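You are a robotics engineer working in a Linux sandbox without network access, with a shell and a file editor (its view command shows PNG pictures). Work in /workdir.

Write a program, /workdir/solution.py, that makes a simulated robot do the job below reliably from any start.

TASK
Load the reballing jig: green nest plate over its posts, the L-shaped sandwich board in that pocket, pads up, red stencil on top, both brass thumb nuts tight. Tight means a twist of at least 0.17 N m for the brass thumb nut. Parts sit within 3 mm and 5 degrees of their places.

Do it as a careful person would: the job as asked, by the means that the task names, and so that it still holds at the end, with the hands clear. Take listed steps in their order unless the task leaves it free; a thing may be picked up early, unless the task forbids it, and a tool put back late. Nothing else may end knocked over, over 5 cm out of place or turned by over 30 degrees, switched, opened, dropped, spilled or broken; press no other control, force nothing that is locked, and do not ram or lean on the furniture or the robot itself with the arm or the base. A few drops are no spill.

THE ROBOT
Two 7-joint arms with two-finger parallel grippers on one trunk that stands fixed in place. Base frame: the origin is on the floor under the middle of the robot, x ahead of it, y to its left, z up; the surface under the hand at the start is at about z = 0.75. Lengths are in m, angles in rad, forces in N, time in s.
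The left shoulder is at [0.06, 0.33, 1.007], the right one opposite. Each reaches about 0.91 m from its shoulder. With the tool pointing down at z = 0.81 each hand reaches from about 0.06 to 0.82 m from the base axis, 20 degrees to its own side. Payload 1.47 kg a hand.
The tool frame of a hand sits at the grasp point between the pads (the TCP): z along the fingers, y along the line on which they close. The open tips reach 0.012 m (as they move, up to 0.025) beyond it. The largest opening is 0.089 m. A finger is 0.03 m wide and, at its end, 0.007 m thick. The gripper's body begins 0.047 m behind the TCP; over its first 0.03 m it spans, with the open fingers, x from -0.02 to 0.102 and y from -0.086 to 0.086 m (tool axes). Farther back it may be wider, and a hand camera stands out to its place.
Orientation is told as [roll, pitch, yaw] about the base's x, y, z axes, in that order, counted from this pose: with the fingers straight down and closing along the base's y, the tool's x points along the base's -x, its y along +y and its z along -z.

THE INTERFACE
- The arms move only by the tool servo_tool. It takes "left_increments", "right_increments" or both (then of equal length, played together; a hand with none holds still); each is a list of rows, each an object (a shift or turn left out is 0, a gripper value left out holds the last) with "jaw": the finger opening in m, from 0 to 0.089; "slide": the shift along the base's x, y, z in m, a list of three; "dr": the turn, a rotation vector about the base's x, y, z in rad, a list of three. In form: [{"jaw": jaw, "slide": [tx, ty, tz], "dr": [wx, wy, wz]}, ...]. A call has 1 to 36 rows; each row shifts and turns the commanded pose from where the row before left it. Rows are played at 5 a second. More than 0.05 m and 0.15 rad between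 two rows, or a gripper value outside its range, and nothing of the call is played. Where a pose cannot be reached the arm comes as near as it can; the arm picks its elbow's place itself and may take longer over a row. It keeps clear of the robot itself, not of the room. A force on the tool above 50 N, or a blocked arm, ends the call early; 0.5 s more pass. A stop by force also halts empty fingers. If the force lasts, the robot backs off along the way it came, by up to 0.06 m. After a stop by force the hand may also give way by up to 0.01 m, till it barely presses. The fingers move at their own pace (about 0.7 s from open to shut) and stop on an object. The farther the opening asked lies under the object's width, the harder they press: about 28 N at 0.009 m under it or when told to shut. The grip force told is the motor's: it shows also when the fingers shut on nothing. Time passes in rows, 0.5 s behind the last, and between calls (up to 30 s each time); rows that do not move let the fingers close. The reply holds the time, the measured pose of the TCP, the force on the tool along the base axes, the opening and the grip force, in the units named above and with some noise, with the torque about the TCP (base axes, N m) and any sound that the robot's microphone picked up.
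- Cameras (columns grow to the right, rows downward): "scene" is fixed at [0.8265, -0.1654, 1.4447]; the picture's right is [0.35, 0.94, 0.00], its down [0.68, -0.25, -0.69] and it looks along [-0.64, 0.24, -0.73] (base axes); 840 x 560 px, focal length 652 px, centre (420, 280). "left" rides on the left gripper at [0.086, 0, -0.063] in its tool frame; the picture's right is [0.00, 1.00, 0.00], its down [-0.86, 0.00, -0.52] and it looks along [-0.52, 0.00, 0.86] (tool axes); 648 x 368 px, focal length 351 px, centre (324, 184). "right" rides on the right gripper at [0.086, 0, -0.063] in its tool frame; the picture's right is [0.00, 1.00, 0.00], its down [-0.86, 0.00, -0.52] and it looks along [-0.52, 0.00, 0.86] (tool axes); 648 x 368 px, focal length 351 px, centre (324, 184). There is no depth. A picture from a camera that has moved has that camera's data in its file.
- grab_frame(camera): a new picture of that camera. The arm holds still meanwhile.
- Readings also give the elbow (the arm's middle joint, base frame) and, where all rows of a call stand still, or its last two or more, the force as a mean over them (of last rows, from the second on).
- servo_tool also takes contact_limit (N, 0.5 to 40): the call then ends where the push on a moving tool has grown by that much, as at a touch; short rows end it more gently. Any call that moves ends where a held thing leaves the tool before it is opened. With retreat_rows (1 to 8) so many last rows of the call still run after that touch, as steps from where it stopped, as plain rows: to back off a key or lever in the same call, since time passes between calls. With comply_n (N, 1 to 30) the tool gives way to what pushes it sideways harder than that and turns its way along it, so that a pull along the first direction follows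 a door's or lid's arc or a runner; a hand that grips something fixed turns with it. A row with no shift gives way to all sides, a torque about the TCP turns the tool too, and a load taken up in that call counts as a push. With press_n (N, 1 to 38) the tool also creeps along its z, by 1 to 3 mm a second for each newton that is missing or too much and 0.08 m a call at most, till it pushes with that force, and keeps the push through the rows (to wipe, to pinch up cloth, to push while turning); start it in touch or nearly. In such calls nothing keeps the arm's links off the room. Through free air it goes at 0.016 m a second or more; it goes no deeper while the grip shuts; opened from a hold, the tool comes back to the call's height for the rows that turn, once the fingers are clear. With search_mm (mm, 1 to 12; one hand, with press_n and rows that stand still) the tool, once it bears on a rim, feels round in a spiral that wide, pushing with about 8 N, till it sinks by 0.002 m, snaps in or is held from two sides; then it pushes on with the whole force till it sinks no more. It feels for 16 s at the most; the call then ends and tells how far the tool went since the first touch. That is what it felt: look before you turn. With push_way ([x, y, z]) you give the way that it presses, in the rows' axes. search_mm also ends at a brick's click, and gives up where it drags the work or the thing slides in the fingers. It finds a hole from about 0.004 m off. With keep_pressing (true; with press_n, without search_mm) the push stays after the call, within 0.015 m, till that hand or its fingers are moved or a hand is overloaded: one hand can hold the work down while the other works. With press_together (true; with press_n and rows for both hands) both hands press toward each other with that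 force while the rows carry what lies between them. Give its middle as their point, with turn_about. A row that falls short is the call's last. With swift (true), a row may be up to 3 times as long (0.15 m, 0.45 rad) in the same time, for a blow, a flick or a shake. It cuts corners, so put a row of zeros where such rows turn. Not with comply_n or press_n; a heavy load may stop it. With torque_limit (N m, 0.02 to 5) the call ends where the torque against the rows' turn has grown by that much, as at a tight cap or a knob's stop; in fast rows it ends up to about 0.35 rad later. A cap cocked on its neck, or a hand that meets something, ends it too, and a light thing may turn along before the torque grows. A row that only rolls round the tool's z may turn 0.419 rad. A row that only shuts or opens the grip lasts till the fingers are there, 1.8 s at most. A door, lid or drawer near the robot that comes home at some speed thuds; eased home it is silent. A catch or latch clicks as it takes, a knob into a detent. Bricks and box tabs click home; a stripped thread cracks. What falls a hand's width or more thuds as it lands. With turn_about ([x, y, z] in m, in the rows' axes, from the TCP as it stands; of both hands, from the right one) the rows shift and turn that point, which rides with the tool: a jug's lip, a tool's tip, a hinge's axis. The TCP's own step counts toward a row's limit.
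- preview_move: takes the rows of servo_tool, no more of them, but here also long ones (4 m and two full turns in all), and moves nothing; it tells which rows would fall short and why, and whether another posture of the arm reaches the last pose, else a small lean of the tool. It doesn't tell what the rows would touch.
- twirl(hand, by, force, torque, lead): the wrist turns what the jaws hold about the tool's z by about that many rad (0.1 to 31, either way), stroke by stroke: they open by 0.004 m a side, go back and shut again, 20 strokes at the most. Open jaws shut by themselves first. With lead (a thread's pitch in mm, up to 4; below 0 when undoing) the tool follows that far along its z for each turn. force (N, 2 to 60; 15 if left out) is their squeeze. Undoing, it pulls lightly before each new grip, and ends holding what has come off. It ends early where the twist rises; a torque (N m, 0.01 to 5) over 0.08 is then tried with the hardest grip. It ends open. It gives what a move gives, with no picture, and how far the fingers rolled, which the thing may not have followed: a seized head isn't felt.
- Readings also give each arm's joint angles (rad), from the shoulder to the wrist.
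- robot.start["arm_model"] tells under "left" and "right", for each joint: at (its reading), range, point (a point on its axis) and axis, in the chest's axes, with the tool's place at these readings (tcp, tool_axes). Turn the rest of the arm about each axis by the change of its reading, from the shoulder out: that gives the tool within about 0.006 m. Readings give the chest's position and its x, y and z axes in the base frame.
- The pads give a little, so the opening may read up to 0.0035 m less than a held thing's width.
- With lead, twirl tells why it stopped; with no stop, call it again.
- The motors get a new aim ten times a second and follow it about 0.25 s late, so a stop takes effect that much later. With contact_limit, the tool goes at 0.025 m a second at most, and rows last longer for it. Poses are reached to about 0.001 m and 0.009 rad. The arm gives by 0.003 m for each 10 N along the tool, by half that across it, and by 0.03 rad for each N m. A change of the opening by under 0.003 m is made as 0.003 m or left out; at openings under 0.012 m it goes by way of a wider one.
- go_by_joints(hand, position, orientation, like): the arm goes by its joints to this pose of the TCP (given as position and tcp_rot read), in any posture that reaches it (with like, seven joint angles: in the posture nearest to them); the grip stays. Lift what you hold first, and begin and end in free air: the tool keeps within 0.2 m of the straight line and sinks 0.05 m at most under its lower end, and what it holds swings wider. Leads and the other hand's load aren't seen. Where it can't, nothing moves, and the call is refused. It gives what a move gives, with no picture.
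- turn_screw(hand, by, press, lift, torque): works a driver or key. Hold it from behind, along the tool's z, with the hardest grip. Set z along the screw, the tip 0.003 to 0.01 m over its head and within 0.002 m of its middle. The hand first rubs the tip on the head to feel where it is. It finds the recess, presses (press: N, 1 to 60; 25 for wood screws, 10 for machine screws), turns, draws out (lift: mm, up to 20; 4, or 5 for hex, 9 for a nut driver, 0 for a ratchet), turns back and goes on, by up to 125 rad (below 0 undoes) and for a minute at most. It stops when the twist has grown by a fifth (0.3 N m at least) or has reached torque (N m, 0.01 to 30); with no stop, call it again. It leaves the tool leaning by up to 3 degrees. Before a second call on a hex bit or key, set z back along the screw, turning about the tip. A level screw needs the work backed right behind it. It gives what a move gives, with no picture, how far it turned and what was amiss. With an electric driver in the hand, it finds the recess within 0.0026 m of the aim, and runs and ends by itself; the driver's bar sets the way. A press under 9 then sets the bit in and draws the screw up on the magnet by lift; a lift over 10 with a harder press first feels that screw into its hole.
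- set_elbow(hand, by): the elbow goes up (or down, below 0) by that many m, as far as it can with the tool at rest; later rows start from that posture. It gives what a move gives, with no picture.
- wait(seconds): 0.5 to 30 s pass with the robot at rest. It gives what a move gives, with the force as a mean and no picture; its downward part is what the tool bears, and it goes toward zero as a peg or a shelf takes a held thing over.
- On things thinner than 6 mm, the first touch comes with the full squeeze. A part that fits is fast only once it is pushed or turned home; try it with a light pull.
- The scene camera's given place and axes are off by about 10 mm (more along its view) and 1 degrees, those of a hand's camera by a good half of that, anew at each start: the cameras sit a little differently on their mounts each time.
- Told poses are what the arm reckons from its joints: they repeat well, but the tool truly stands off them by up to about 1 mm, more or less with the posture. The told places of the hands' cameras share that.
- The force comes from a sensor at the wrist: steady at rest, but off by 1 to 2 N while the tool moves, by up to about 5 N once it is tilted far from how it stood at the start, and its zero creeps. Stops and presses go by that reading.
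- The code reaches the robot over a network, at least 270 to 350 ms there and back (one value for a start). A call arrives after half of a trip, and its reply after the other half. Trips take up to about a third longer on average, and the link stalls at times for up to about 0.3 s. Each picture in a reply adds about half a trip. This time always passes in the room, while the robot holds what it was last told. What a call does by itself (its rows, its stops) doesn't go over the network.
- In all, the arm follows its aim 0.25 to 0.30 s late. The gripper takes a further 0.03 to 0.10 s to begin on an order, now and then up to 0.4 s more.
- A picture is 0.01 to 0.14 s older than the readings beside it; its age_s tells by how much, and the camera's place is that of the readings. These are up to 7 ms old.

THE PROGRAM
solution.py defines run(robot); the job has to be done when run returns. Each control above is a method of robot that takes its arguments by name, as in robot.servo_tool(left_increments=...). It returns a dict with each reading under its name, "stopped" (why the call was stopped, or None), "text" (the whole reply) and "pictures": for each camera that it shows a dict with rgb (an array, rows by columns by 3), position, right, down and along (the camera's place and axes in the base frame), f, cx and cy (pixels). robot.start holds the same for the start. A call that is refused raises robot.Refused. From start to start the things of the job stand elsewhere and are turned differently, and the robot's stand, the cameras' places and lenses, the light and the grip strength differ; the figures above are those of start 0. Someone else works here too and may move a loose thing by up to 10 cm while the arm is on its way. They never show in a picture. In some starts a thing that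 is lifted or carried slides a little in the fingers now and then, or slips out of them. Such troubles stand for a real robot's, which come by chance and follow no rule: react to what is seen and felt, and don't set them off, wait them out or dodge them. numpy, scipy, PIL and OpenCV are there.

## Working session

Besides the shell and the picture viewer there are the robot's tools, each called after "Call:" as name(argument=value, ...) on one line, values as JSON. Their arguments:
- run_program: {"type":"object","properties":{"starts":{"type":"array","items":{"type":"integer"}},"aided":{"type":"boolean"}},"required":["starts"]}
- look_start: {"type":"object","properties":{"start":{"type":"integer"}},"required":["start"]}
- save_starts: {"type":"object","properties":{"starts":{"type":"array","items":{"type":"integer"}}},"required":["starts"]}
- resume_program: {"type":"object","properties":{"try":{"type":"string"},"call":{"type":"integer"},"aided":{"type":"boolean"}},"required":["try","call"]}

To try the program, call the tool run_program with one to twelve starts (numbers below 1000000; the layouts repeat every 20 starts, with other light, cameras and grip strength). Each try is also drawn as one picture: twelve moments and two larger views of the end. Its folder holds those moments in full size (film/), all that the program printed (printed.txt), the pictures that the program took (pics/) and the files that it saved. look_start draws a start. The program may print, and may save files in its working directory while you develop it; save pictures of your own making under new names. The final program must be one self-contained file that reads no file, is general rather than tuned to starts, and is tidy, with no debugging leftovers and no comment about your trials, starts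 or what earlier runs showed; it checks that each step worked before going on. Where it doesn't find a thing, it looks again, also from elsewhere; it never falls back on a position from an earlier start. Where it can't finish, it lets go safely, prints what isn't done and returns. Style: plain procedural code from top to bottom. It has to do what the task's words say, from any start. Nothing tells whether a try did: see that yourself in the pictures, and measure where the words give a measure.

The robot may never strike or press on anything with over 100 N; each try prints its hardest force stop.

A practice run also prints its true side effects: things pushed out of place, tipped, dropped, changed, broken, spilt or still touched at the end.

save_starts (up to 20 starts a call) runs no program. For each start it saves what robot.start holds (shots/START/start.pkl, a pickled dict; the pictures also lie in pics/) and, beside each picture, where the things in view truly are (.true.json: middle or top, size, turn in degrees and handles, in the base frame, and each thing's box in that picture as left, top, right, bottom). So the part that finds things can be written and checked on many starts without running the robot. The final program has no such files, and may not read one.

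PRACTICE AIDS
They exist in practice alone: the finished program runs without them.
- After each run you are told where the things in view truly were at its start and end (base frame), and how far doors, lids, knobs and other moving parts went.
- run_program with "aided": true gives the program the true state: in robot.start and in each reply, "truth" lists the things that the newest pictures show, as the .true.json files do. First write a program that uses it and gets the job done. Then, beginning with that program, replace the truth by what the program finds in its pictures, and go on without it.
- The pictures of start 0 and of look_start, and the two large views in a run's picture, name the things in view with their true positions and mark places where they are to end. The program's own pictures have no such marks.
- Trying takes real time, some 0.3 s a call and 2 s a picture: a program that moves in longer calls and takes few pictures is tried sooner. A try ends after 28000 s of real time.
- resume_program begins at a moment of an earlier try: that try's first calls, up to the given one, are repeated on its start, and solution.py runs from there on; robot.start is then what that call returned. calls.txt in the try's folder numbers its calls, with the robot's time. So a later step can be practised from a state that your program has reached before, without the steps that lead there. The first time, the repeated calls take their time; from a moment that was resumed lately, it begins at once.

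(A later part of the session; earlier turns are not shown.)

```bash
cd /workdir && cat src/e_find.py src/f_handle.py
```

```text
# ---------------------------------------------------------------- finding things

def appearance(name):
    """The kind of outline by which a thing is seen from above, and where that lies in the thing's frame."""
    return (top_of_stack(), frame(SEAT[top_of_stack()])) if name == "jig" else (kind_of(name), np.eye(4))


def lies_flat(pose):
    return abs(pose[2, 3] - TABLE) < 1e-6 and tilt_of(pose) < 1e-3


def boxes_round(name, margin=0):
    """The boxes of all things but the named one, widened by a margin."""
    return [box for other, pose in state["things"].items() if other != name
            for box in boxes_of(other, pose, (margin, margin, 0))]


def twin_of(name):
    """The pose of the other nut, in a list; for other things an empty one."""
    return [pose for other, pose in state["things"].items() if other != name and kind_of(other) == kind_of(name)]


def sightings(view, name):
    """Where a view shows a thing like the named one flat on the bench, the likeliest first."""
    kind, offset = appearance(name)
    eye = camera_pose(view)[:3, 3]
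    mounted = [box for pose in twin_of(name) if not lies_flat(pose) for box in boxes_of(name, pose, 0.008)]
    kit = [pose for other, pose in state["things"].items() if other != name]
    found = []
    for pose, share in detect(view, kind, TABLE + offset[2, 3]):
        share -= 2 * max(0, min((gap(pose, other) for other in kit), default=0) - 0.2)
        if view["camera"] == "scene":
            share -= 0.2 * sum(other == kind and gap(pose, place) < 0.03 for other, place in state["doubted"])
        if share > 0.45 and not covered(eye, pose[None, :3, 3], mounted)[0]:
            found.append((share, pose @ np.linalg.inv(offset)))
    poses = [pose for _, pose in sorted(found, key=lambda item: -item[0])]
    for twin in filter(lies_flat, twin_of(name)):
        if len(poses) > 1:
            poses.pop(int(np.argmin([gap(pose, twin) for pose in poses])))
        else:
            poses = [pose for pose in poses if gap(pose, twin) > (0.03 if view["camera"] == "scene" else 0.012)]
    return poses


def record(name, pose):
    """Keep a new pose. The jig stays flat, with its ends the way round that they were; its load goes with it."""
    if name == "jig":
        pose = level(*pose[:2, 3], TABLE, yaw_of(pose) + math.pi * is_reversed(pose, state["things"].get(name, pose)))
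    if kind_of(name) == "nut":
        pose = level(*pose[:3, 3], math.atan2(pose[1, 2], pose[0, 2])) @ frame(turn=(0, tilt_of(pose), 0))
    state["things"][name] = pose
    if name == "jig":
        state["things"].update({other: seat_of(other) for other in state["loaded"]})


def take_stock(view, names):
    """Record the named things that a view shows. Gives the names that it doesn't."""
    missing = []
    for name in names:
        poses = sightings(view, name)
        if poses:
            record(name, poses[0])
        else:
            missing.append(name)
    return missing


def survey(names):
    """Find the named things from afar: by the scene camera, then by the hands' cameras from several places."""
    for hand in HANDS:
        park(hand)
    missing = take_stock(look("scene"), names)
    DEBUG("survey", names, missing, [_p(state["things"][name]) for name in names if name not in missing])
    middle = state["things"].get("jig", frame((0.5, 0, TABLE)))
    for x, y in ((0, 0), (-0.08, 0.15), (-0.08, -0.15), (0.08, 0.15), (0.08, -0.15), (-0.05, 0.3), (-0.05, -0.3)):
        for roll in (-1.6, 1.6):
            if not missing:
                return
            target = shifted(middle, (x, y, 0))
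            hand = nearer_hand(target)
            travel(hand, viewpoint(hand, target, 0.95, bearing(hand, target) + math.pi + roll), WIDE_OPEN)
            missing = take_stock(look(hand), missing)
    if missing:
        raise RuntimeError("I can't find the " + " or the ".join(missing))


def prepare(hand):
    """Calibrate a hand's camera, and look for the plates anew where that fails."""
    for limit in (1.0, 1.4, 1.8, 2.2, 2.6):
        if calibrate(hand, limit):
            return
        survey(["nest", "stencil"])
    raise RuntimeError(f"I can't calibrate the {hand} camera")


def correct_scene_camera(first_seen):
    """Shift the scene camera, and what only it has seen, by the error that the hands' cameras have found in it."""
    measured = [name for name in ("jig", "nest", "stencil") if state["things"][name] is not first_seen[name]]
    shift = min((state["things"][name][:3, 3] - first_seen[name][:3, 3] for name in measured), key=np.linalg.norm)
    if np.linalg.norm(shift) < 0.06:
        state["camera error"]["scene"] = frame(shift @ look("scene")["told"][:3, :3])
        state["things"].update({name: shifted(pose, shift) for name, pose in first_seen.items()
                                if state["things"][name] is pose})


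def measure(view, name, covers=()):
    """Update a thing's place from a hand's view. Gives how far it has moved, or None if it isn't seen."""
    kind, offset = appearance(name)
    before = state["things"][name]
    covers = list(covers) + ([] if name == "jig" else boxes_round(name))
    if lies_flat(before):
        guesses = [before] + sorted(sightings(view, name), key=lambda pose: gap(pose, before))[:1]
        pose, share = best_fit(fit([view], kind, guess @ offset, LYING, (12, 6, 3, 2.5),
                                   covers + (stack_covers(guess) if name == "jig" else [])) for guess in guesses)
        pose = level(*pose[:2, 3], TABLE, yaw_of(pose))
    else:
        pose, share = fit_pads(view, [before]) if name == "board" else fit([view], kind, before, SHIFTED, covers=covers)
        pose = along_ray(view, pose, before[2, 3])
    DEBUG("measure", kind, view, pose @ offset, share, between(before, pose), covers)
    if share < (0.6 if lies_flat(before) else 0.4):
        return None
    record(name, pose)
    corner = np.array(SIZE[kind]) / 2 * (kind != "nut")
    return max(gap(pose, before), math.dist(apply(pose, corner), apply(before, corner)))


def search_again(name):
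    """Look for a thing from afar, since it isn't where it was expected."""
    state["doubted"].append((appearance(name)[0], state["things"][name]))
    survey([name])


def locate(hand, name, yaw):
    """Look at a thing that lies flat, and look for it anew till it is where it is expected."""
    for attempt in range(8):
        height, turn = ((CRUISE_HEIGHT, 0), (0.86, 0.6))[attempt % 2]
        travel(hand, viewpoint(hand, state["things"][name], height, yaw + turn), WIDE_OPEN)
        moved = measure(look(hand), name)
        if moved is not None and moved < 0.04:
            return
        if moved is None and attempt % 2:
            if name != "jig":
                examine(name)
                return
            search_again(name)
    raise RuntimeError(f"I can't make out the {name}")


def settle(name):
    """Take the small errors out of the pose of a thing that rests on the bench."""
    pose = state["things"][name]
    lowest = corners_of(name, pose)[:, 2].min() - TABLE
    if abs(pose[2, 3] - TABLE) < 0.002 and tilt_of(pose) * SIZE[kind_of(name)][0] < 0.004:
        record(name, level(*pose[:2, 3], TABLE, yaw_of(pose)))
    elif lowest < 0.002:
        record(name, shifted(pose, [0, 0, -lowest]))


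def examine(name):
    """Look from three sides at a thing that may lie at any slope and height, and look for it anew if it isn't there."""
    kind = kind_of(name)
    for attempt in range(8):
        expected = state["things"][name]
        hand = nearer_hand(expected)
        views = []
        for roll in np.array([1.3, 0, -1.3]) + (0, 0.6, -0.6)[attempt % 3]:
            yaw = bearing(hand, expected) + math.pi + roll
            travel(hand, viewpoint(hand, expected, (0.87, 0.92)[attempt % 2], yaw), WIDE_OPEN)
            views.append(look(hand))
        found = detect_askew(views, kind, boxes_round(name))
        poses = [pose for pose, share in found
                 if share > 0.6 - 0.02 * attempt and all(gap(pose, twin) > 0.012 for twin in twin_of(name))]
        DEBUG_ALL("examined", kind, views[1], found, expected)
        if poses:
            record(name, min(poses, key=lambda pose: gap(pose, expected)))
            settle(name)
            if gap(state["things"][name], expected) < 0.04:
                return
        elif attempt % 2:
            search_again(name)
    raise RuntimeError(f"I can't make out the {name}")


def inspect_jig():
    """Measure the jig. While it is bare, also tell its thick post from its thin one."""
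    hand, vote = nearer_hand(state["things"]["jig"]), 0.0
    for turn in (0.3, 0.9, -0.5, -1.2):
        locate(hand, "jig", bearing(hand, state["things"]["jig"]) + math.pi + turn)
        if top_of_stack() != "jig":
            return
        travel(hand, viewpoint(hand, state["things"]["jig"], CARRY_HEIGHT, yaw_of(hand_pose(hand))))
        view = look(hand)
        if measure(view, "jig") is not None:
            vote += thick_post_ahead(view, state["things"]["jig"])
        if abs(vote) > 0.7:
            break
    DEBUG("vote", vote)
    if vote < 0:
        state["things"]["jig"] = state["things"]["jig"] @ level(0, 0, 0, math.pi)


# ---------------------------------------------------------------- choosing a grip

# Where each kind of thing can be gripped: x and y in its frame, the turn of the closing line, and its width there.
# The first is the grip for seating it.
GRIP_PLACES = {
    "jig": [(0, 0, 0, 0.074)],
    "nest": [(x, 0, 0, 0.055) for x in (0, 0.02, -0.02, 0.04, -0.04)],
    "stencil": [(x, 0, 0, 0.0556) for x in (0, 0.02, -0.02, 0.04, -0.04)],
    "board": [(x, 0, 0, 0.030) for x in (0.009, 0.015, 0.021, 0.027, 0.003, -0.003)]
    + [(x, 0.006, 0, 0.018) for x in (-0.019, -0.024, -0.029)]
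    + [(0, y, math.pi / 2, 0.046) for y in (0.006, 0, 0.012, -0.006, 0.018)],
    "nut": [(x * math.cos(turn), x * math.sin(turn), turn, 0.024)
            for x in (0, 0.005, -0.005, 0.009, -0.009) for turn in np.arange(12) * math.pi / 12]}
# How far under the middle of a thing the finger tips reach, and how far over the bench they stay.
TIP_DROP = {"jig": 0.005, "nest": 0.0045, "stencil": 0.003, "board": 0.0015, "nut": 0.00525}
TIP_FLOOR = 0.0008
# How much wider than a thing the fingers open, and how far they then keep from others: at ease, and in a tight spot.
SLACKS = ((0.012, 0.004), (0.006, 0.001))
# Turns of the hand about its closing line.
LEANS = (0, 0.12, -0.12, 0.24, -0.24, 0.36, -0.36)
# How far the hand tilts at the most: any way, and with the camera going up.
MOST_TILT, MOST_LEAN = 0.5, 1.05
# Points on the side of the gripper that comes down as the camera goes up.
GRIPPER_BACK = [(0.04, y, z) for y in np.linspace(-0.06, 0.06, 5) for z in np.arange(0.075, 0.23, 0.025)]
# How thick a finger is, and how far above its tip.
FINGER_BACK = ((0.0095, 0.006), (0.012, 0.007), (0.015, 0.025))
SQUEEZE = 0.010


def way_up(pose):
    """The steepest way along the pads of a hand in this pose."""
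    up = UP - pose[:3, 1] * pose[2, 1]
    return up / (np.linalg.norm(up) + 1e-9)


def hand_points(width, opening):
    """Points on the underside of the space that the fingers sweep as they shut, and of the camera and the gripper."""
    rows = [(y, 0) for y in np.linspace(width / 2, opening / 2 + 0.007, 6)]
    rows += [(opening / 2 + thickness, z) for thickness, z in FINGER_BACK]
    fingers = [(x, side * y, z - tip_depth(width))
               for x in np.linspace(-0.015, 0.015, 11) for y, z in rows for side in (1, -1)]
    camera = [(-0.102, y, 0.04) for y in (-0.025, 0.025)]
    body = [(x, y, 0.045) for x in np.linspace(-0.09, 0.02, 12) for y in (-0.012, 0, 0.012)]
    return np.array(fingers + camera + body + GRIPPER_BACK)


def bite(name, pose, width):
    """On how many of its points, 2 mm apart, the worse placed pad of a hand in this pose bears on a thing."""
    counts = []
    for side in (1, -1):
        pad = [(x, side * (width / 2 - 0.002), z - tip_depth(width))
               for x in np.linspace(-0.013, 0.013, 14) for z in (0.0033, 0.005, 0.007)]
        points = apply(between(state["things"][name], pose), pad)
        inside = np.any([((points > low) & (points < high)).all(axis=1)
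                         for _, low, high in boxes_of(name, pose)], axis=0)
        if kind_of(name) == "nut":
            inside &= np.hypot(points[:, 0], points[:, 1]) < 0.0105
        counts.append(inside.sum())
    return min(counts)


def grip_pose(name, grip):
    """The hand's pose for a grip, as deep as the things round about allow; None if that is too shallow or too steep."""
    kind = kind_of(name)
    x, y, turn, width = grip["place"]
    pose = state["things"][name] @ level(x, y, MIDDLE[kind], turn + grip["side"])
    if abs(pose[2, 1]) > math.sin(MOST_TILT):
        return None
    up = way_up(pose)
    pose[:3, 0], pose[:3, 2] = np.cross(pose[:3, 1], up), up
    pose = pose @ frame((0, 0, -TIP_DROP[kind]), (0, grip["lean"], 0)) @ frame((0, 0, tip_depth(width)))
    points = apply(pose, hand_points(width, width + grip["slack"])) - 0.0004 * up
    room = room_under(points, up, boxes_round(name, grip["margin"]), TABLE + TIP_FLOOR - 0.0004)
    pose = shifted(pose, max(0, -room) * up)
    return pose if bite(name, pose, width) >= 3 else None


def hand_for(hand, name, place, held):
    """The hand's pose that puts a held thing at a place. A nut is turned as it suits the wrist."""
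    if kind_of(name) == "nut":
        place = place @ level(0, 0, 0, bearing(hand, place) + math.pi - yaw_of(place @ np.linalg.inv(held)))
    return place @ np.linalg.inv(held)


def laying_pose(hand, name, place, held):
    """The hand's pose that lays a held thing on the bench, as level as the hand can tilt for that."""
    yaw, roll, lean = Rotation.from_matrix(hand_for(hand, name, place, held)[:3, :3]).as_euler("ZXY")
    lean = np.clip(lean, -MOST_TILT, MOST_LEAN if kind_of(name) == "nut" else MOST_TILT)
    if kind_of(name) == "nut" and lean > 0.2:
        # A hand that leans in line with its forearm makes the wrist flip over.
        yaw -= 1.3 * SIDE[hand]
    pose = frame(turn=Rotation.from_euler("ZXY", (yaw, np.clip(roll, -MOST_TILT, MOST_TILT), lean)).as_rotvec())
    pose = shifted(pose, place[:3, 3] - (pose @ held)[:3, 3])
    return shifted(pose, [0, 0, TABLE - corners_of(name, pose @ held)[:, 2].min()])


def choose_grip(name, seating):
    """The hand and grip that best suit seating a thing, or else laying it flat or sliding the jig both ways."""
    kind, thing = kind_of(name), state["things"][name]
    if seating and not lies_flat(thing):
        return None, None
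    places = GRIP_PLACES[kind][:12 if kind == "nut" else 1] if seating else GRIP_PLACES[kind]
    middle = np.mean([pose[:2, 3] for pose in state["things"].values()], axis=0) - [0.05, 0]
    options = []
    for place, side, lean, (slack, margin) in product(places, (0, math.pi), LEANS[:1] if seating else LEANS, SLACKS):
        grip = {"place": place, "side": side, "lean": lean, "slack": slack, "margin": margin}
        start = grip_pose(name, grip)
        if start is None:
            continue
        held = between(start, thing)
        outreach = math.dist(apply(start, CAMERA_ON_HAND)[:2], middle) - math.dist(start[:2, 3], middle)
        failures = sum(gap(start, pose) < 0.01 and abs(wrap(yaw_of(start) - yaw_of(pose))) < 0.3
                       for pose in state["failed grips"])
        cost = (12 * outreach + 3 * failures + 3 * (slack < SLACKS[0][0]) + 12 / bite(name, start, place[3])
                + 40 * math.hypot(*place[:2]) + {"board": 30, "nut": 3}.get(kind, 10) * tilt_of(held))
        for hand in HANDS:
            if seating:
                end = hand_for(hand, name, seat_of(name), held)
            elif name == "jig":
                end = shifted(start, -state["slid"])
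            else:
                end = laying_pose(hand, name, at_height(frame(thing[:3, 3]), TABLE), held)
            poses = (start, end) if seating or name == "jig" else (start,)
            strains = [strain(hand, at_height(pose, CARRY_HEIGHT)) for pose in poses]
            if max(strains) <= 1:
                effort = sum(value ** 3 for value in strains) + state["misses"].count((name, hand))
                options.append((cost + effort + 20 * tilt_of(end @ held), hand, grip))
    return min(options, key=lambda option: option[0], default=(0, None, None))[1:]


# ---------------------------------------------------------------- picking up and setting down

def holds():
    """Whether the fingers are still shut on what they took."""
    hand, width = state["holding"]["hand"], state["holding"]["width"]
    return abs(reading(hand, "grip_width") - width + 0.001) < 0.004 and reading(hand, "grasp_force") > 8


def reach_down(hand, goal, width, opening):
    """Lower the open fingers round a thing. Near the bench they feel for it, which tells how long they truly are."""
    up = way_up(goal)
    sag = (tip_depth(width) - tip_depth(opening)) * goal[2, 2]
    spare = apply(goal, hand_points(width, opening))[:, 2].min() - TABLE
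    height = goal[2, 3] + state["tip error"][hand]
    if spare < 0.0042 and up[2] > 0.995:
        short = lower(hand, height - spare - sag - 0.005, 3.0, 0.0015) - (height - spare - sag)
        DEBUG("touch", short, spare)
        if abs(short) < 0.002 and tilt_of(goal) < 0.01:
            state["tip error"][hand] += short
        rise(hand, sag + (spare if abs(short) < 0.002 else max(spare - short, 0.0005)))
        return
    lower(hand, height, 3.0, 0.0015, up)
    if state["reply"]["stopped"]:
        rise(hand, sag + 0.0003, up=up)
        return
    for _ in range(3):
        if abs(height - hand_pose(hand)[2, 3]) > 0.0003:
            rise(hand, height - hand_pose(hand)[2, 3], up=up)


def grasp(hand, name, grip):
    """Shut the fingers on a loose thing. Tells whether they hold it."""
    width = grip["place"][3]
    opening = width + grip["slack"]
    clear = 0.022 if name != "jig" and lies_flat(state["things"][name]) else 0.05
    goal = grip_pose(name, grip)
    if not travel(hand, shifted(goal, clear * way_up(goal)), opening):
        state["failed grips"].append(goal)
        return False
    view = look(hand)
    moved = measure(view, name)
    if moved is None or grip_pose(name, grip) is None:
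        state["failed grips"].append(goal)
        return False
    if moved > 0.01:
        return False
    goal = grip_pose(name, grip)
    if name == "board" and lies_flat(state["things"][name]):
        state["pads"] = pad_pattern(view, state["things"][name])
    align(hand, shifted(goal, (clear - 0.008) * way_up(goal)))
    reach_down(hand, goal, width, opening)
    x, _, z = between(goal, hand_pose(hand))[:3, 3]
    held = between(goal @ frame((x, 0, z)), state["things"][name])
    DEBUG("reached", grip, x, z - state["tip error"][hand], _p(held))
    if bite(name, goal @ frame((x, 0, z - state["tip error"][hand] - 0.0002)), width) >= 2:
        set_opening(hand, width - SQUEEZE)
        state["holding"] = {"hand": hand, "name": name, "width": width, "held": held}
        if holds():
            state["failed grips"] = []
            return True
        state["holding"] = None
        if reading(hand, "grasp_force") > 8:
            set_opening(hand, min(reading(hand, "grip_width") + 0.005, opening))
    print(f"The fingers didn't get hold of the {name}.")
    state["failed grips"].append(goal)
    rise(hand, clear, 0.005, way_up(goal))
    return False


def lost():
    """Note that what was held has left the fingers: it is looked for under them first."""
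    hand, name = state["holding"]["hand"], state["holding"]["name"]
    print(f"The {name} has slipped out of the fingers.")
    state["holding"] = None
    record(name, level(*hand_pose(hand)[:2, 3], TABLE, yaw_of(hand_pose(hand))))
    rise(hand, max(0.01, CRUISE_HEIGHT - hand_pose(hand)[2, 3]), 0.01)


def release():
    hand = state["holding"]["hand"]
    set_opening(hand, state["holding"]["width"] + 0.008)
    state["holding"] = None
    rise(hand, max(0.02, CARRY_HEIGHT - 0.01 - hand_pose(hand)[2, 3]))


def take(name, seating):
    """Look at a loose thing, grip it for seating it or for laying it flat, and lift it. Tells whether it is held."""
    hand, grip = choose_grip(name, seating)
    if hand is not None and lies_flat(state["things"][name]):
        locate(hand, name, yaw_of(grip_pose(name, grip)))
        hand, grip = choose_grip(name, seating)
    DEBUG("grip", hand, grip)
    if hand is None or not grasp(hand, name, grip):
        return False
    if name != "jig":
        lowest = corners_of(name, state["things"][name])[:, 2].min()
        rise(hand, max(0.02, safe_height() - 0.027 - lowest), 0.015)
    if not holds():
        lost()
    return state["holding"] is not None


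def distance_to(name, pose, points):
    """The level distance from points to a thing in this pose; below 0 inside it."""
    local = abs(apply(np.linalg.inv(level(*pose[:3, 3], yaw_of(pose))), points)[..., :2])
    if kind_of(name) == "nut":
        return np.linalg.norm(local, axis=-1) - SIZE["nut"][0] / 2
    outside = local - np.array(SIZE[kind_of(name)][:2]) / 2
    return np.linalg.norm(np.maximum(outside, 0), axis=-1) + np.minimum(outside.max(axis=-1), 0)


def others_on_bench(name):
    """The jig and the things that aren't on it, but for the named one, as (name, pose)."""
    return [(other, pose) for other, pose in state["things"].items()
            if other != name and (other == "jig" or other not in state["loaded"])]


def footprint(name, yaw):
    """Points round the origin that a thing turned like this takes up, with the open fingers beside it."""
    length, width, _ = SIZE[kind_of(name)]
    areas = [(np.eye(4), length / 2 + 0.006, width / 2 + 0.006)]
    areas += [(level(x, y, 0, turn), 0.02, across / 2 + 0.022) for x, y, turn, across in GRIP_PLACES[kind_of(name)]]
    square = np.array(list(product(np.linspace(-1, 1, 15), np.linspace(-1, 1, 15), [0])))
    return np.vstack([apply(level(0, 0, 0, yaw) @ pose, square * [a, b, 0]) for pose, a, b in areas])


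def known_bench():
    """The cells of the bench's grid that are known to bear nothing but the kit."""
    known = state["bare"].copy()
    for other, place in others_on_bench(None):
        known |= (distance_to(other, place, BENCH_GRID) < 0.012) & lies_flat(place)
    return cv2.morphologyEx(np.uint8(known), cv2.MORPH_CLOSE, np.ones((2, 2), np.uint8))


def free_places(name, pose, others):
    """Poses on the bare bench, turned like this pose and nearest to it first, that keep clear of the others."""
    free = known_bench()
    for other, place in others:
        free[distance_to(other, place, BENCH_GRID) < 0.003] = 0
    brush = np.zeros((51, 51), np.uint8)
    cells = np.int32(np.round(footprint(name, yaw_of(pose))[:, 1::-1] / GRID_STEP)) + 25
    cv2.fillConvexPoly(brush, cv2.convexHull(cells), 1)
    points = BENCH_GRID[cv2.erode(free, brush, borderValue=0) > 0]
    return (level(*point, yaw_of(pose)) for point in points[np.argsort(np.linalg.norm(points - pose[:3, 3], axis=1))])


def hands_in_reach(pose):
    """How many of the hands can work over this place."""
    return sum(strain(hand, level(*pose[:2, 3], CARRY_HEIGHT, bearing(hand, pose) + math.pi)) < 0.97 for hand in HANDS)


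def laying_goal(others):
    """The hand's pose that lays what it holds on the robot's side of the jig, best in reach of both hands; or None.

    It is the nearest one in which a leaning gripper comes down over the known bench alone, or least beyond it.
    """
    hand, name, width, held = (state["holding"][key] for key in ("hand", "name", "width", "held"))
    points, boxes, known = hand_points(width, width + 0.008), boxes_round(name, 0.01), known_bench()
    options = []
    for hands, place in product((2, 1), free_places(name, hand_pose(hand) @ held, others)):
        if place[0, 3] > state["things"]["jig"][0, 3] - 0.03 or hands_in_reach(shifted(place, [0.02, 0, 0])) != hands:
            continue
        goal = laying_pose(hand, name, place, held)
        if strain(hand, goal) < 0.9 and room_under(apply(goal, points), UP, boxes, 0) > 0:
            back = apply(goal, GRIPPER_BACK)
            cells = (back[back[:, 2] < TABLE + 0.09] - BENCH_GRID[0, 0])[:, 1::-1] / GRID_STEP
            options.append((np.sum(sample(known, cells) == 0), goal))
            if options[-1][0] == 0:
                break
    return min(options, key=lambda option: option[0], default=(0, None))[1]


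def set_down(keep_clear=()):
    """Lay what is held on the bench at a free place, or failing that back where it came from."""
    hand, name, held = (state["holding"][key] for key in ("hand", "name", "held"))
    taken = others_on_bench(name) + list(keep_clear)
    for _ in range(5):
        goal = laying_goal(taken)
        if goal is None:
            goal = state["things"][name] @ np.linalg.inv(held)
        DEBUG("lay", _p(goal), _p(goal @ held))
        if travel(hand, shifted(goal, [0, 0, 0.02])):
            lower(hand, goal[2, 3] - 0.012, 4.0)
        if not holds():
            lost()
            return
        if hand_pose(hand)[2, 3] < goal[2, 3] + 0.003 + 0.015 * tilt_of(goal):
            break
        taken.append((name, goal @ held))
    record(name, level(*(hand_pose(hand) @ held)[:2, 3], TABLE, yaw_of(hand_pose(hand) @ held)))
    release()


def drag_clear(name):
    """Press the shut fingers lightly on a thing that can't be gripped where it lies, and draw it toward free bench."""
    thing = state["things"][name]
    middle = frame(apply(thing, [0, 0, MIDDLE[kind_of(name)]]))
    places = free_places(name, level(*middle[:3, 3], yaw_of(thing)), others_on_bench(name))
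    place = next(filter(hands_in_reach, places), None)
    hand = nearer_hand(thing)
    way = (frame(SHOULDER[hand]) if place is None or gap(place, middle) < 0.005 else place)[:2, 3] - middle[:2, 3]
    tips = level(*middle[:2, 3], corners_of(name, thing)[:, 2].max() + 0.008, bearing(hand, middle))
    heading = math.atan2(way[1], way[0]) - bearing(hand, middle)
    poses = [tips @ frame(turn=(0, -lean, 0)) @ level(0, 0, tip_depth(0), heading + turn)
             for lean in (0, 0.15, 0.3) for turn in (-math.pi / 2, math.pi / 2)]
    if travel(hand, min(poses, key=lambda pose: max(strain(hand, pose), 0.92)), 0):
        lower(hand, middle[2, 3] + tip_depth(0) - 0.004, 2.0)
        if state["reply"]["stopped"]:
            play(hand, [{"slide": [*(0.002 * way / np.linalg.norm(way)), 0]}] * 10, press_n=3)
    rise(hand, 0.03)


def failed_grips(name):
    """How many grips have failed where a thing lies."""
    return sum(gap(pose, state["things"][name]) < 0.05 for pose in state["failed grips"])


def move_aside(name, keep_clear=()):
    """Lay a loose thing at a free place, as flat as it can be turned in one go; or drag it where grips fail."""
    if failed_grips(name) > 3 or choose_grip(name, False)[0] is None:
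        state["failed grips"] = []
        drag_clear(name)
    elif take(name, False):
        set_down(keep_clear)


def jig_in_reach(jig):
    return hands_in_reach(jig) == 2 and all(hands_in_reach(jig @ frame(seat)) for seat in SEAT.values())


def slide_jig(place):
    """Grip the jig and slide it to a place; or, where a thing lies in the way, move that aside."""
    jig = state["things"]["jig"]
    way = [shifted(jig, part * (place[:3, 3] - jig[:3, 3])) for part in (0.5, 1)]
    swept = np.vstack([footprint("jig", yaw_of(jig)) + pose[:3, 3] for pose in way])
    blockers = [other for other, pose in others_on_bench("jig") if distance_to(other, pose, swept).min() < 0]
    DEBUG("jig to", _p(place), blockers)
    if blockers:
        move_aside(blockers[0], [("jig", pose) for pose in way])
    elif take("jig", False) and gap(state["things"]["jig"], jig) < 0.02:
        hand, held = state["holding"]["hand"], state["holding"]["held"]
        move(hand, place @ np.linalg.inv(held), step=0.004, contact_limit=20)
        record("jig", hand_pose(hand) @ held)
        state["slid"] += state["things"]["jig"][:3, 3] - jig[:3, 3]
    if state["holding"]:
        release()
        inspect_jig()


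def bring_jig_near():
    """Slide the jig toward the robot, no farther than needed for the hands to work over it."""
    for _ in range(8):
        jig = state["things"]["jig"]
        if jig_in_reach(jig):
            return
        place = next((pose for pose in free_places("jig", jig, []) if jig_in_reach(shifted(pose, [0.003, 0, 0]))), None)
        if place is None:
            break
        slide_jig(place)
    raise RuntimeError("I can't bring the jig within reach")


def put_jig_back():
    """Slide the jig back to where it stood."""
    for _ in range(6):
        if np.linalg.norm(state["slid"]) < 0.012:
            return
        slide_jig(shifted(state["things"]["jig"], -state["slid"]))
    raise RuntimeError("I can't slide the jig back")
```

```bash
cd /workdir && cat src/g_load.py; cat dev.py; cat slip.py; cat build.sh; cat ed.py
```

```text
# ---------------------------------------------------------------- loading the jig

ATTEMPTS = 24
NUTS = ("nut 1", "nut 2")
# Twists: for each call that runs a nut down, the most that is tried on it, and what it then has to bear.
RUN_DOWN_TORQUES = (0.22, 0.22, 0.22, 0.22, 0.14)
FINGER_TIGHT, TIGHT = 0.35, 0.19
PITCH = 1.0
NUT_OPENING = 0.036
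# A nut slips over its post till its underside is at this height; then the thread takes it.
THREAD_START = 0.0428


def pose_in_hand(view):
    """Measure how the held thing sits in the fingers; None if it can't be made out."""
    hand, name, held = (state["holding"][key] for key in ("hand", "name", "held"))
    kind, guess = kind_of(name), hand_pose(hand) @ held
    pitch = 1e-6 if kind == "nut" else 0.1
    pose, _ = fit([view], kind, guess, np.array([0.005, 1e-6, 0.002, 1e-6, pitch, 1e-6]), (20, 10, 5))
    pose, share = fit([view], kind, pose, np.array([0.005, 0.001, 0.002, 1e-6, pitch, 0.01]), (3, 2.5))
    if name == "board":
        pose, share = fit_pads(view, [guess, pose])
    DEBUG("in hand", name, view, pose, share, between(hand_pose(hand), pose))
    return between(hand_pose(hand), pose) if share > (0.75 if kind == "nut" else 0.6) else None


def seating_pose():
    """The hand's pose that puts the held thing in its seat."""
    hand, name, held = (state["holding"][key] for key in ("hand", "name", "held"))
    return hand_for(hand, name, seat_of(name), held)


def bring_over(height):
    """Carry what is held over its seat, with its underside at this height on the jig. Tells whether it is there."""
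    hand, name = state["holding"]["hand"], state["holding"]["name"]
    aside = -0.03 if kind_of(name) == "nut" else 0
    travel(hand, at_height(seating_pose() @ frame((aside, 0, 0)), CARRY_HEIGHT))
    for attempt in range(7):
        if not holds():
            return False
        view = look(hand)
        held = pose_in_hand(view)
        if held is None:
            print(f"The {name} doesn't sit well in the fingers.")
            return False
        state["holding"]["held"] = held
        moved = measure(view, "jig", boxes_of(name, hand_pose(hand) @ held, 0.002))
        if attempt == 0 and moved is None:
            # From here the hand may hide too much of the jig.
            travel(hand, viewpoint(hand, seating_pose() @ frame((0.04, 0, 0)), CARRY_HEIGHT, yaw_of(seating_pose())))
            moved = measure(look(hand), "jig", boxes_of(name, hand_pose(hand) @ held, 0.002))
        if attempt == 0 and (moved is None or moved > 0.02):
            print("The jig isn't seen where it was.")
            return False
        goal = shifted(seating_pose(), [0, 0, height - SEAT[name][2]])
        if tilt_of(goal) > 0.25 or strain(hand, goal) > 1.05:
            return False
        turn_left = np.linalg.norm(turn_of(between(goal, hand_pose(hand))))
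        if attempt > 0 and gap(goal, hand_pose(hand)) < 0.0006 and turn_left < 0.015:
            break
        if attempt == 0 and move(hand, at_height(goal, CARRY_HEIGHT))["stopped"]:
            return False
        if attempt == 0 and move(hand, goal, step=0.005, contact_limit=6)["stopped"]:
            return False
        align(hand, goal)
    return holds()


def nut_height(hand, name, expected):
    """How high a nut's underside stands on its post, in the jig's frame; the post's top if it isn't seen there."""
    view = look(hand)
    measure(view, "jig", boxes_of(name, seat_of(name) @ frame((0, 0, 0.005)), (0.002, 0.002, 0.009)))
    guess = at_height(seat_of(name), TABLE + expected)
    pose, share = fit([view], "nut", guess, np.array([0.0001, 0.0005, 0.01, 1e-6, 1e-6, 1e-6]), (16, 8, 3, 2.5))
    DEBUG("nut height", name, view, pose, share, between(guess, pose))
    return pose[2, 3] - TABLE if share > 0.5 else POST_TOP


def lower_board(hand, height, force, step):
    """Lower the board, and do so anew where the hand has drifted on the way: the pocket's rim is too low to be felt."""
    reached = lower(hand, height, force, step)
    for _ in range(5):
        DEBUG("drift", gap(hand_pose(hand), seating_pose()), reached - seating_pose()[2, 3])
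        if gap(hand_pose(hand), seating_pose()) < 0.0007 or not holds():
            break
        align(hand, at_height(seating_pose(), reached + 0.002))
        reached = lower(hand, height, force, step)
    return reached


def insert():
    """Lower what is held into its seat, or a nut onto the start of its thread. Tells whether it went in."""
    hand, name = state["holding"]["hand"], state["holding"]["name"]
    nut = kind_of(name) == "nut"
    end, force, step, snagged = (THREAD_START, 4.0, 0.001, 0.0015) if nut else (SEAT[name][2], 10.0, 0.0015, 0.0025)
    for attempt in range(3):
        if not bring_over(0.029 if name == "board" else POST_TOP + 0.003):
            return False
        home = seating_pose()[2, 3] - SEAT[name][2] + end
        short = (lower_board if name == "board" else lower)(hand, home - 0.004, force, step) - home
        DEBUG("lowered", name, short)
        if short > snagged and name != "board" and holds():
            play(hand, [{"slide": [0, 0, 0]}] * 2, press_n=8, search_mm=2 + attempt)
            rise(hand, 0.002)
            short = lower(hand, hand_pose(hand)[2, 3] - 0.005 if nut else home - 0.004, force, step) - home
            DEBUG("searched", short)
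        if not holds():
            return False
        if nut:
            short = nut_height(hand, name, end) - end
        if short < 0.0025:
            return short > -0.003
        # A nut that withstands a light pull has been taken by the thread after all.
        if nut and rise(hand, 0.008, 0.001, contact_limit=5)["stopped"]:
            return holds()
        print(f"The {name} stopped {1000 * short:.0f} mm short.")
    return False


def sits_flat(name, pose):
    """Whether the board or a plate, in this pose, lies flat in its seat."""
    off = between(seat_of(name), pose)
    flat = abs(off[2, 3]) < (0.0012 if name == "board" else 0.002) and tilt_of(off) < 0.03
    return flat and math.hypot(*off[:2, 3]) < 0.005 and abs(yaw_of(off)) < 0.06


def is_seated(hand, name):
    """Look whether the board or a plate lies flat in its seat."""
    travel(hand, viewpoint(hand, seat_of(name), CARRY_HEIGHT, yaw_of(hand_pose(hand))))
    view = look(hand)
    if name == "board":
        measure(view, "jig")
        pose, share = fit_pads(view, [seat_of(name)])
    else:
        pose, share = fit([view], name, seat_of(name), LOOSE, (6, 3, 2.5), stack_covers(state["things"]["jig"]))
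    DEBUG("seated", name, view, pose, share, between(seat_of(name), pose), stack_covers(state["things"]["jig"]))
    return share > (0.45 if name == "board" else 0.6) and sits_flat(name, pose)


def centre_on_post(hand, name):
    """Put the open fingers round a nut on its post, with the wrist in the middle of its range."""
    held = frame((0, 0, -0.006 - tip_depth(SIZE["nut"][0])))
    goal = hand_for(hand, name, seat_of(name), held)
    if gap(goal, hand_pose(hand)) > 0.004:
        travel(hand, shifted(goal, [0, 0, 0.005]), NUT_OPENING)
    move(hand, level(*hand_pose(hand)[:3, 3], yaw_of(goal)), NUT_OPENING)
    measure(look(hand), "jig", boxes_of(name, seat_of(name) @ frame((0, 0, 0.003)), (0.002, 0.002, 0.007)))
    align(hand, hand_for(hand, name, seat_of(name), held))


def twist(hand, name, by, torque):
    """Turn a nut down its post. Where its twist rises to this torque, that is noted as borne."""
    centre_on_post(hand, name)
    reply = note(state["robot"].twirl(hand=hand, by=by, force=20, torque=torque, lead=PITCH))
    DEBUG("twirl", reply["fingers rolled"], reply["strokes"], reply["stopped"], torque)
    if "torque asked for" in (reply["stopped"] or ""):
        state["borne"][name] = torque
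    return reply


def screw_down(hand, name):
    """Turn a nut that stands on its post till it bears on the stencil. Tells whether it does; if not, it is undone."""
    state["borne"][name] = turned = 0
    for torque in RUN_DOWN_TORQUES:
        reply = twist(hand, name, 13, torque)
        turned += abs(reply["fingers rolled"])
        if "nothing" in (reply["stopped"] or ""):
            return False
        if state["borne"][name]:
            centre_on_post(hand, name)
            rise(hand, 0.015)
            if nut_height(hand, name, SEAT[name][2]) < SEAT[name][2] + 0.003:
                return True
            break
    while turned > -math.pi:
        centre_on_post(hand, name)
        note(state["robot"].twirl(hand=hand, by=-13, force=30, lead=-PITCH))
        turned -= 13
        if reading(hand, "grasp_force") > 8:
            set_opening(hand, NUT_OPENING)
            break
    return False


def tighten(name):
    """Give a nut that is down a last turn, as hard as the fingers can, and more till it has borne the twist needed."""
    hand = nearer_hand(seat_of(name))
    twist(hand, name, 2.0, FINGER_TIGHT)
    for _ in range(8):
        if state["borne"][name] < TIGHT:
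            twist(hand, name, 0.6, TIGHT)


def at_seat(name):
    """Whether a thing was last seen in its seat, or a nut on its post."""
    off = between(seat_of(name), state["things"][name])
    if kind_of(name) == "nut":
        return math.hypot(*off[:2, 3]) < 0.004 and off[2, 3] < 0.009 and tilt_of(off) < 0.2
    return np.linalg.norm(off[:3, 3]) < 0.004 and np.linalg.norm(turn_of(off)) < 0.05


def follow_plate(name):
    """A plate that lies level at the height of its seat is on the posts, and so shows where the jig has slid to."""
    off = between(seat_of(name), state["things"][name])
    if abs(off[2, 3]) < 0.0015 and tilt_of(off) < 0.03 and math.hypot(*off[:2, 3]) < 0.025 and abs(yaw_of(off)) < 0.4:
        record("jig", state["things"][name] @ np.linalg.inv(frame(SEAT[name])))


def put_in(name):
    """Take a thing that lies flat on the bench to its seat and let go of it. Gives the hand that did so, or None."""
    if not take(name, True):
        return None
    hand = state["holding"]["hand"]
    if not insert():
        if holds():
            state["misses"].append((name, hand))
            set_down()
        else:
            lost()
        return None
    record(name, seat_of(name))
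    if kind_of(name) == "nut":
        set_opening(hand, NUT_OPENING)
        state["holding"] = None
    else:
        release()
    return hand


def mount(name):
    """Put a part in its place on the jig, with new tries where it slips, jams or is moved."""
    doubts = 0
    for _ in range(ATTEMPTS):
        hand = None
        if at_seat(name) and doubts < 2:
            hand = nearer_hand(seat_of(name))
        elif kind_of(name) != "nut" and sits_flat(name, state["things"][name]):
            break
        elif choose_grip(name, True)[0] is None:
            move_aside(name)
        elif failed_grips(name) > 1:
            move_aside(name, [(name, state["things"][name])])
        else:
            doubts = 0
            hand = put_in(name)
        if hand is not None:
            if screw_down(hand, name) if kind_of(name) == "nut" else is_seated(hand, name):
                break
            print(f"The {name} doesn't sit right.")
            state["misses"].append((name, hand))
            doubts += 1
        examine(name)
        if lies_flat(state["things"][name]):
            inspect_jig()
            bring_jig_near()
        elif name in ("nest", "stencil"):
            follow_plate(name)
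    else:
        raise RuntimeError(f"I can't get the {name} into its place")
    state["loaded"].append(name)
    record(name, seat_of(name))
    print(f"The {name} is in its place.")


def pair_nuts():
    """Give each post the nut that lies nearer to it."""
    things = state["things"]
    kept, swapped = (gap(things[a], seat_of("nut 1")) ** 2 + gap(things[b], seat_of("nut 2")) ** 2
                     for a, b in (NUTS, NUTS[::-1]))
    if swapped < kept:
        things["nut 1"], things["nut 2"] = things["nut 2"], things["nut 1"]


def load_jig():
    survey(["nest", "stencil", "jig", "board", *NUTS])
    first_seen = dict(state["things"])
    for hand in HANDS:
        prepare(hand)
    inspect_jig()
    correct_scene_camera(first_seen)
    bring_jig_near()
    for name in ("nest", "board", "stencil"):
        mount(name)
    pair_nuts()
    for name in NUTS:
        mount(name)
    for name in reversed(NUTS):
        tighten(name)
    put_jig_back()


def clear_hands():
    if state["holding"]:
        set_down()
    for hand in HANDS:
        park(hand)


def run(robot):
    state.update({"robot": robot, "reply": robot.start, "things": {}, "loaded": ["jig"], "holding": None,
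                  "pads": None, "doubted": [], "failed grips": [], "misses": [], "parked": set(),
                  "borne": {name: 0 for name in NUTS}, "slid": np.zeros(3),
                  "bare": np.zeros(BENCH_GRID.shape[:2], bool),
                  "tip error": {hand: 0.001 for hand in HANDS},
                  "offset": {hand: np.zeros(3) for hand in HANDS},
                  "camera error": {camera: np.eye(4) for camera in HANDS + ("scene",)}})
    for step in (load_jig, clear_hands):
        try:
            step()
        except (RuntimeError, np.linalg.LinAlgError, robot.Refused) as trouble:
            print("Stopped:", trouble)
    undone = [f"the {name} isn't in its place" for name in SEAT if name not in state["loaded"]]
    undone += [f"the {name} isn't tight" for name in NUTS if name in state["loaded"] and state["borne"][name] < TIGHT]
    print("Not done: " + ", ".join(undone) if undone else "The jig is loaded and both nuts are tight.")


import pickle as _pk
np.set_printoptions(precision=4, suppress=True, linewidth=200)
_n = [0]
_truth = [[]]
def _p(pose):
    return "%s %s" % (np.round(pose[:3, 3] * 1000, 1), np.round(np.degrees(turn_of(pose)), 2))
_log = open("debug.txt", "w", buffering=1)
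_print = print
def print(*a, show=True):
    _print(*a, file=_log)
    if show:
        _print(*a)
def DEBUG(tag, *a):
    print = lambda *x: globals()["print"](*x, show=False)
    t = "[%.0f]" % state["reply"]["time"]
    if len(a) > 3 and isinstance(a[1], dict):
        name, view, pose, share = a[:4]
        _n[0] += 1
        print(t, "#%d" % _n[0], tag, name, view["camera"], _p(pose), "share %.2f" % share, "| " + _p(a[4]) if len(a) > 4 else "")
        key = {"nest": "nest", "board": "sandwich", "stencil": "stencil", "nut": "thumb nut", "jig": "reballing"}[kind_of(name)]
        near = [x for x in _truth[0] if key in x["name"]]
        if near:
            x = min(near, key=lambda x: math.dist(x["centre"], pose[:3, 3]))
            if x.get("tilt", 0) > 2 or math.dist(x["centre"][:2], pose[:2, 3]) > 0.005:
                print("      TRUE", x["centre"], "yaw", x["yaw"], "tilt", x.get("tilt"), x.get("foot_top_z"))
        covers = a[5] if len(a) > 5 else ()
        cv2.imwrite("o%03d.jpg" % _n[0], overlay(view, kind_of(name), pose, covers))
    else:
        print(t, tag, *[np.round(x, 4) if isinstance(x, float) else x for x in a])
def DEBUG_ALL(tag, kind, view, found, expected):
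    for pose, share in found:
        DEBUG(tag, kind, view, pose, share, between(expected, pose))
        print("      tilt %.0f" % math.degrees(tilt_of(pose)), "middle", np.round(apply(pose, [0, 0, SIZE[kind][2] / 2]) * 1000, 1), show=False)
    if not found:
        print("examined: nothing", show=False)
_look, _views = look, []
def look(camera):
    v = _look(camera)
    _views.append({k: (np.float16(x) if k == "rgb" else x) for k, x in v.items() if k != "layers"} | {"error": state["camera error"][camera].copy(), "time": state["reply"]["time"], "hand": hand_pose(camera) if camera in HANDS else None})
    return v
_calls = [0]
_note = note
def note(reply):
    _note(reply)
    bits = []
    for h in HANDS:
        f = np.array(reply[h + "_contact_force"])
        if h not in state["parked"]:
            bits.append("%s %s rot %s F %s w %.4f g %.0f q %s" % (h[0], np.round(np.array(reply[h + "_position"]) * 1000, 1), np.round(reply[h + "_tcp_rot"], 2), f, reply[h + "_grip_width"], reply[h + "_grasp_force"], np.round(reply[h + "_joint angles"], 1).tolist()))
    import inspect as _i
    who = ">".join(f.function for f in _i.stack(0)[1:6][::-1] if f.function not in ("play", "run", "<module>"))
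    sound = [l for l in reply["text"].split("\n") if "sound" in l.lower() or "heard" in l.lower()]
    print("   . %.1f" % reply["time"], who, *bits, reply["stopped"] or "", *sound, show=False)
    return reply
_run = run
def run(robot):
    grab = robot.grab_frame
    def grab_frame(**k):
        reply = grab(**k)
        truth = reply.get("truth") or []
        _truth[0] = truth.get("things", []) if isinstance(truth, dict) else truth
        return reply
    robot.grab_frame = grab_frame
    try:
        _run(robot)
    finally:
        for h in HANDS:
            print("camera", h, _p(state["camera error"][h]), state["offset"][h], show=False)
        _pk.dump(_views, open("views.pkl", "wb"))


import random as _r
_play, _drops = play, {}
DROPS = {"nest": 1, "board": 2, "stencil": 1, "nut 1": 2, "nut 2": 2}
def play(hand, rows, **options):
    h = state["holding"]
    way = sum(np.linalg.norm(row.get("slide", [0, 0, 0])) for row in rows)
    if h and h["hand"] == hand and _drops.get(h["name"], 0) < DROPS.get(h["name"], 0) and way > 0.005 and holds() and len(rows) < 33:
        if _r.random() < (0.25 if way < 0.08 else 0.6):
            _drops[h["name"]] = _drops.get(h["name"], 0) + 1
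            k = _r.randrange(len(rows) - 1)
            reply = _play(hand, rows[:k] + [dict(rows[k], jaw=h["width"] + 0.003)] + rows[k + 1:k + 2] + [{"slide": [0, 0, 0]}], **options)
            _play(hand, [{"jaw": h["width"] - SQUEEZE}]); reply = _play(hand, [{"slide": [0, 0, 0]}])
            reply["stopped"] = "test drop"
            print("TEST DROP", h["name"], "at", _p(hand_pose(hand)), show=False)
            return reply
    return _play(hand, rows, **options)
#!/bin/bash
cd /workdir
if [ "$1" = final ]; then cat src/*.py | grep -v '^ *DEBUG' > solution.py; else cat src/*.py dbg.py dev.py $1 > solution.py; fi
python -c "import ast;ast.parse(open('solution.py').read())" && python -m pyflakes solution.py 2>/dev/null; wc -l solution.py
def sub(path, old, new, count=1):
    s=open('src/'+path).read()
    assert s.count(old)>=1, (path, old)
    assert count!=1 or s.count(old)==1, (path, old, s.count(old))
    open('src/'+path,'w').write(s.replace(old,new))
def cut(path, start, end, new):
    s=open('src/'+path).read()
    i=s.index(start); j=s.index(end,i) if end else len(s)
    open('src/'+path,'w').write(s[:i]+new+s[j:])
a,b,c,d,e,f,g='a_geom.py b_vision.py c_motion.py d_look.py e_find.py f_handle.py g_load.py'.split()
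```

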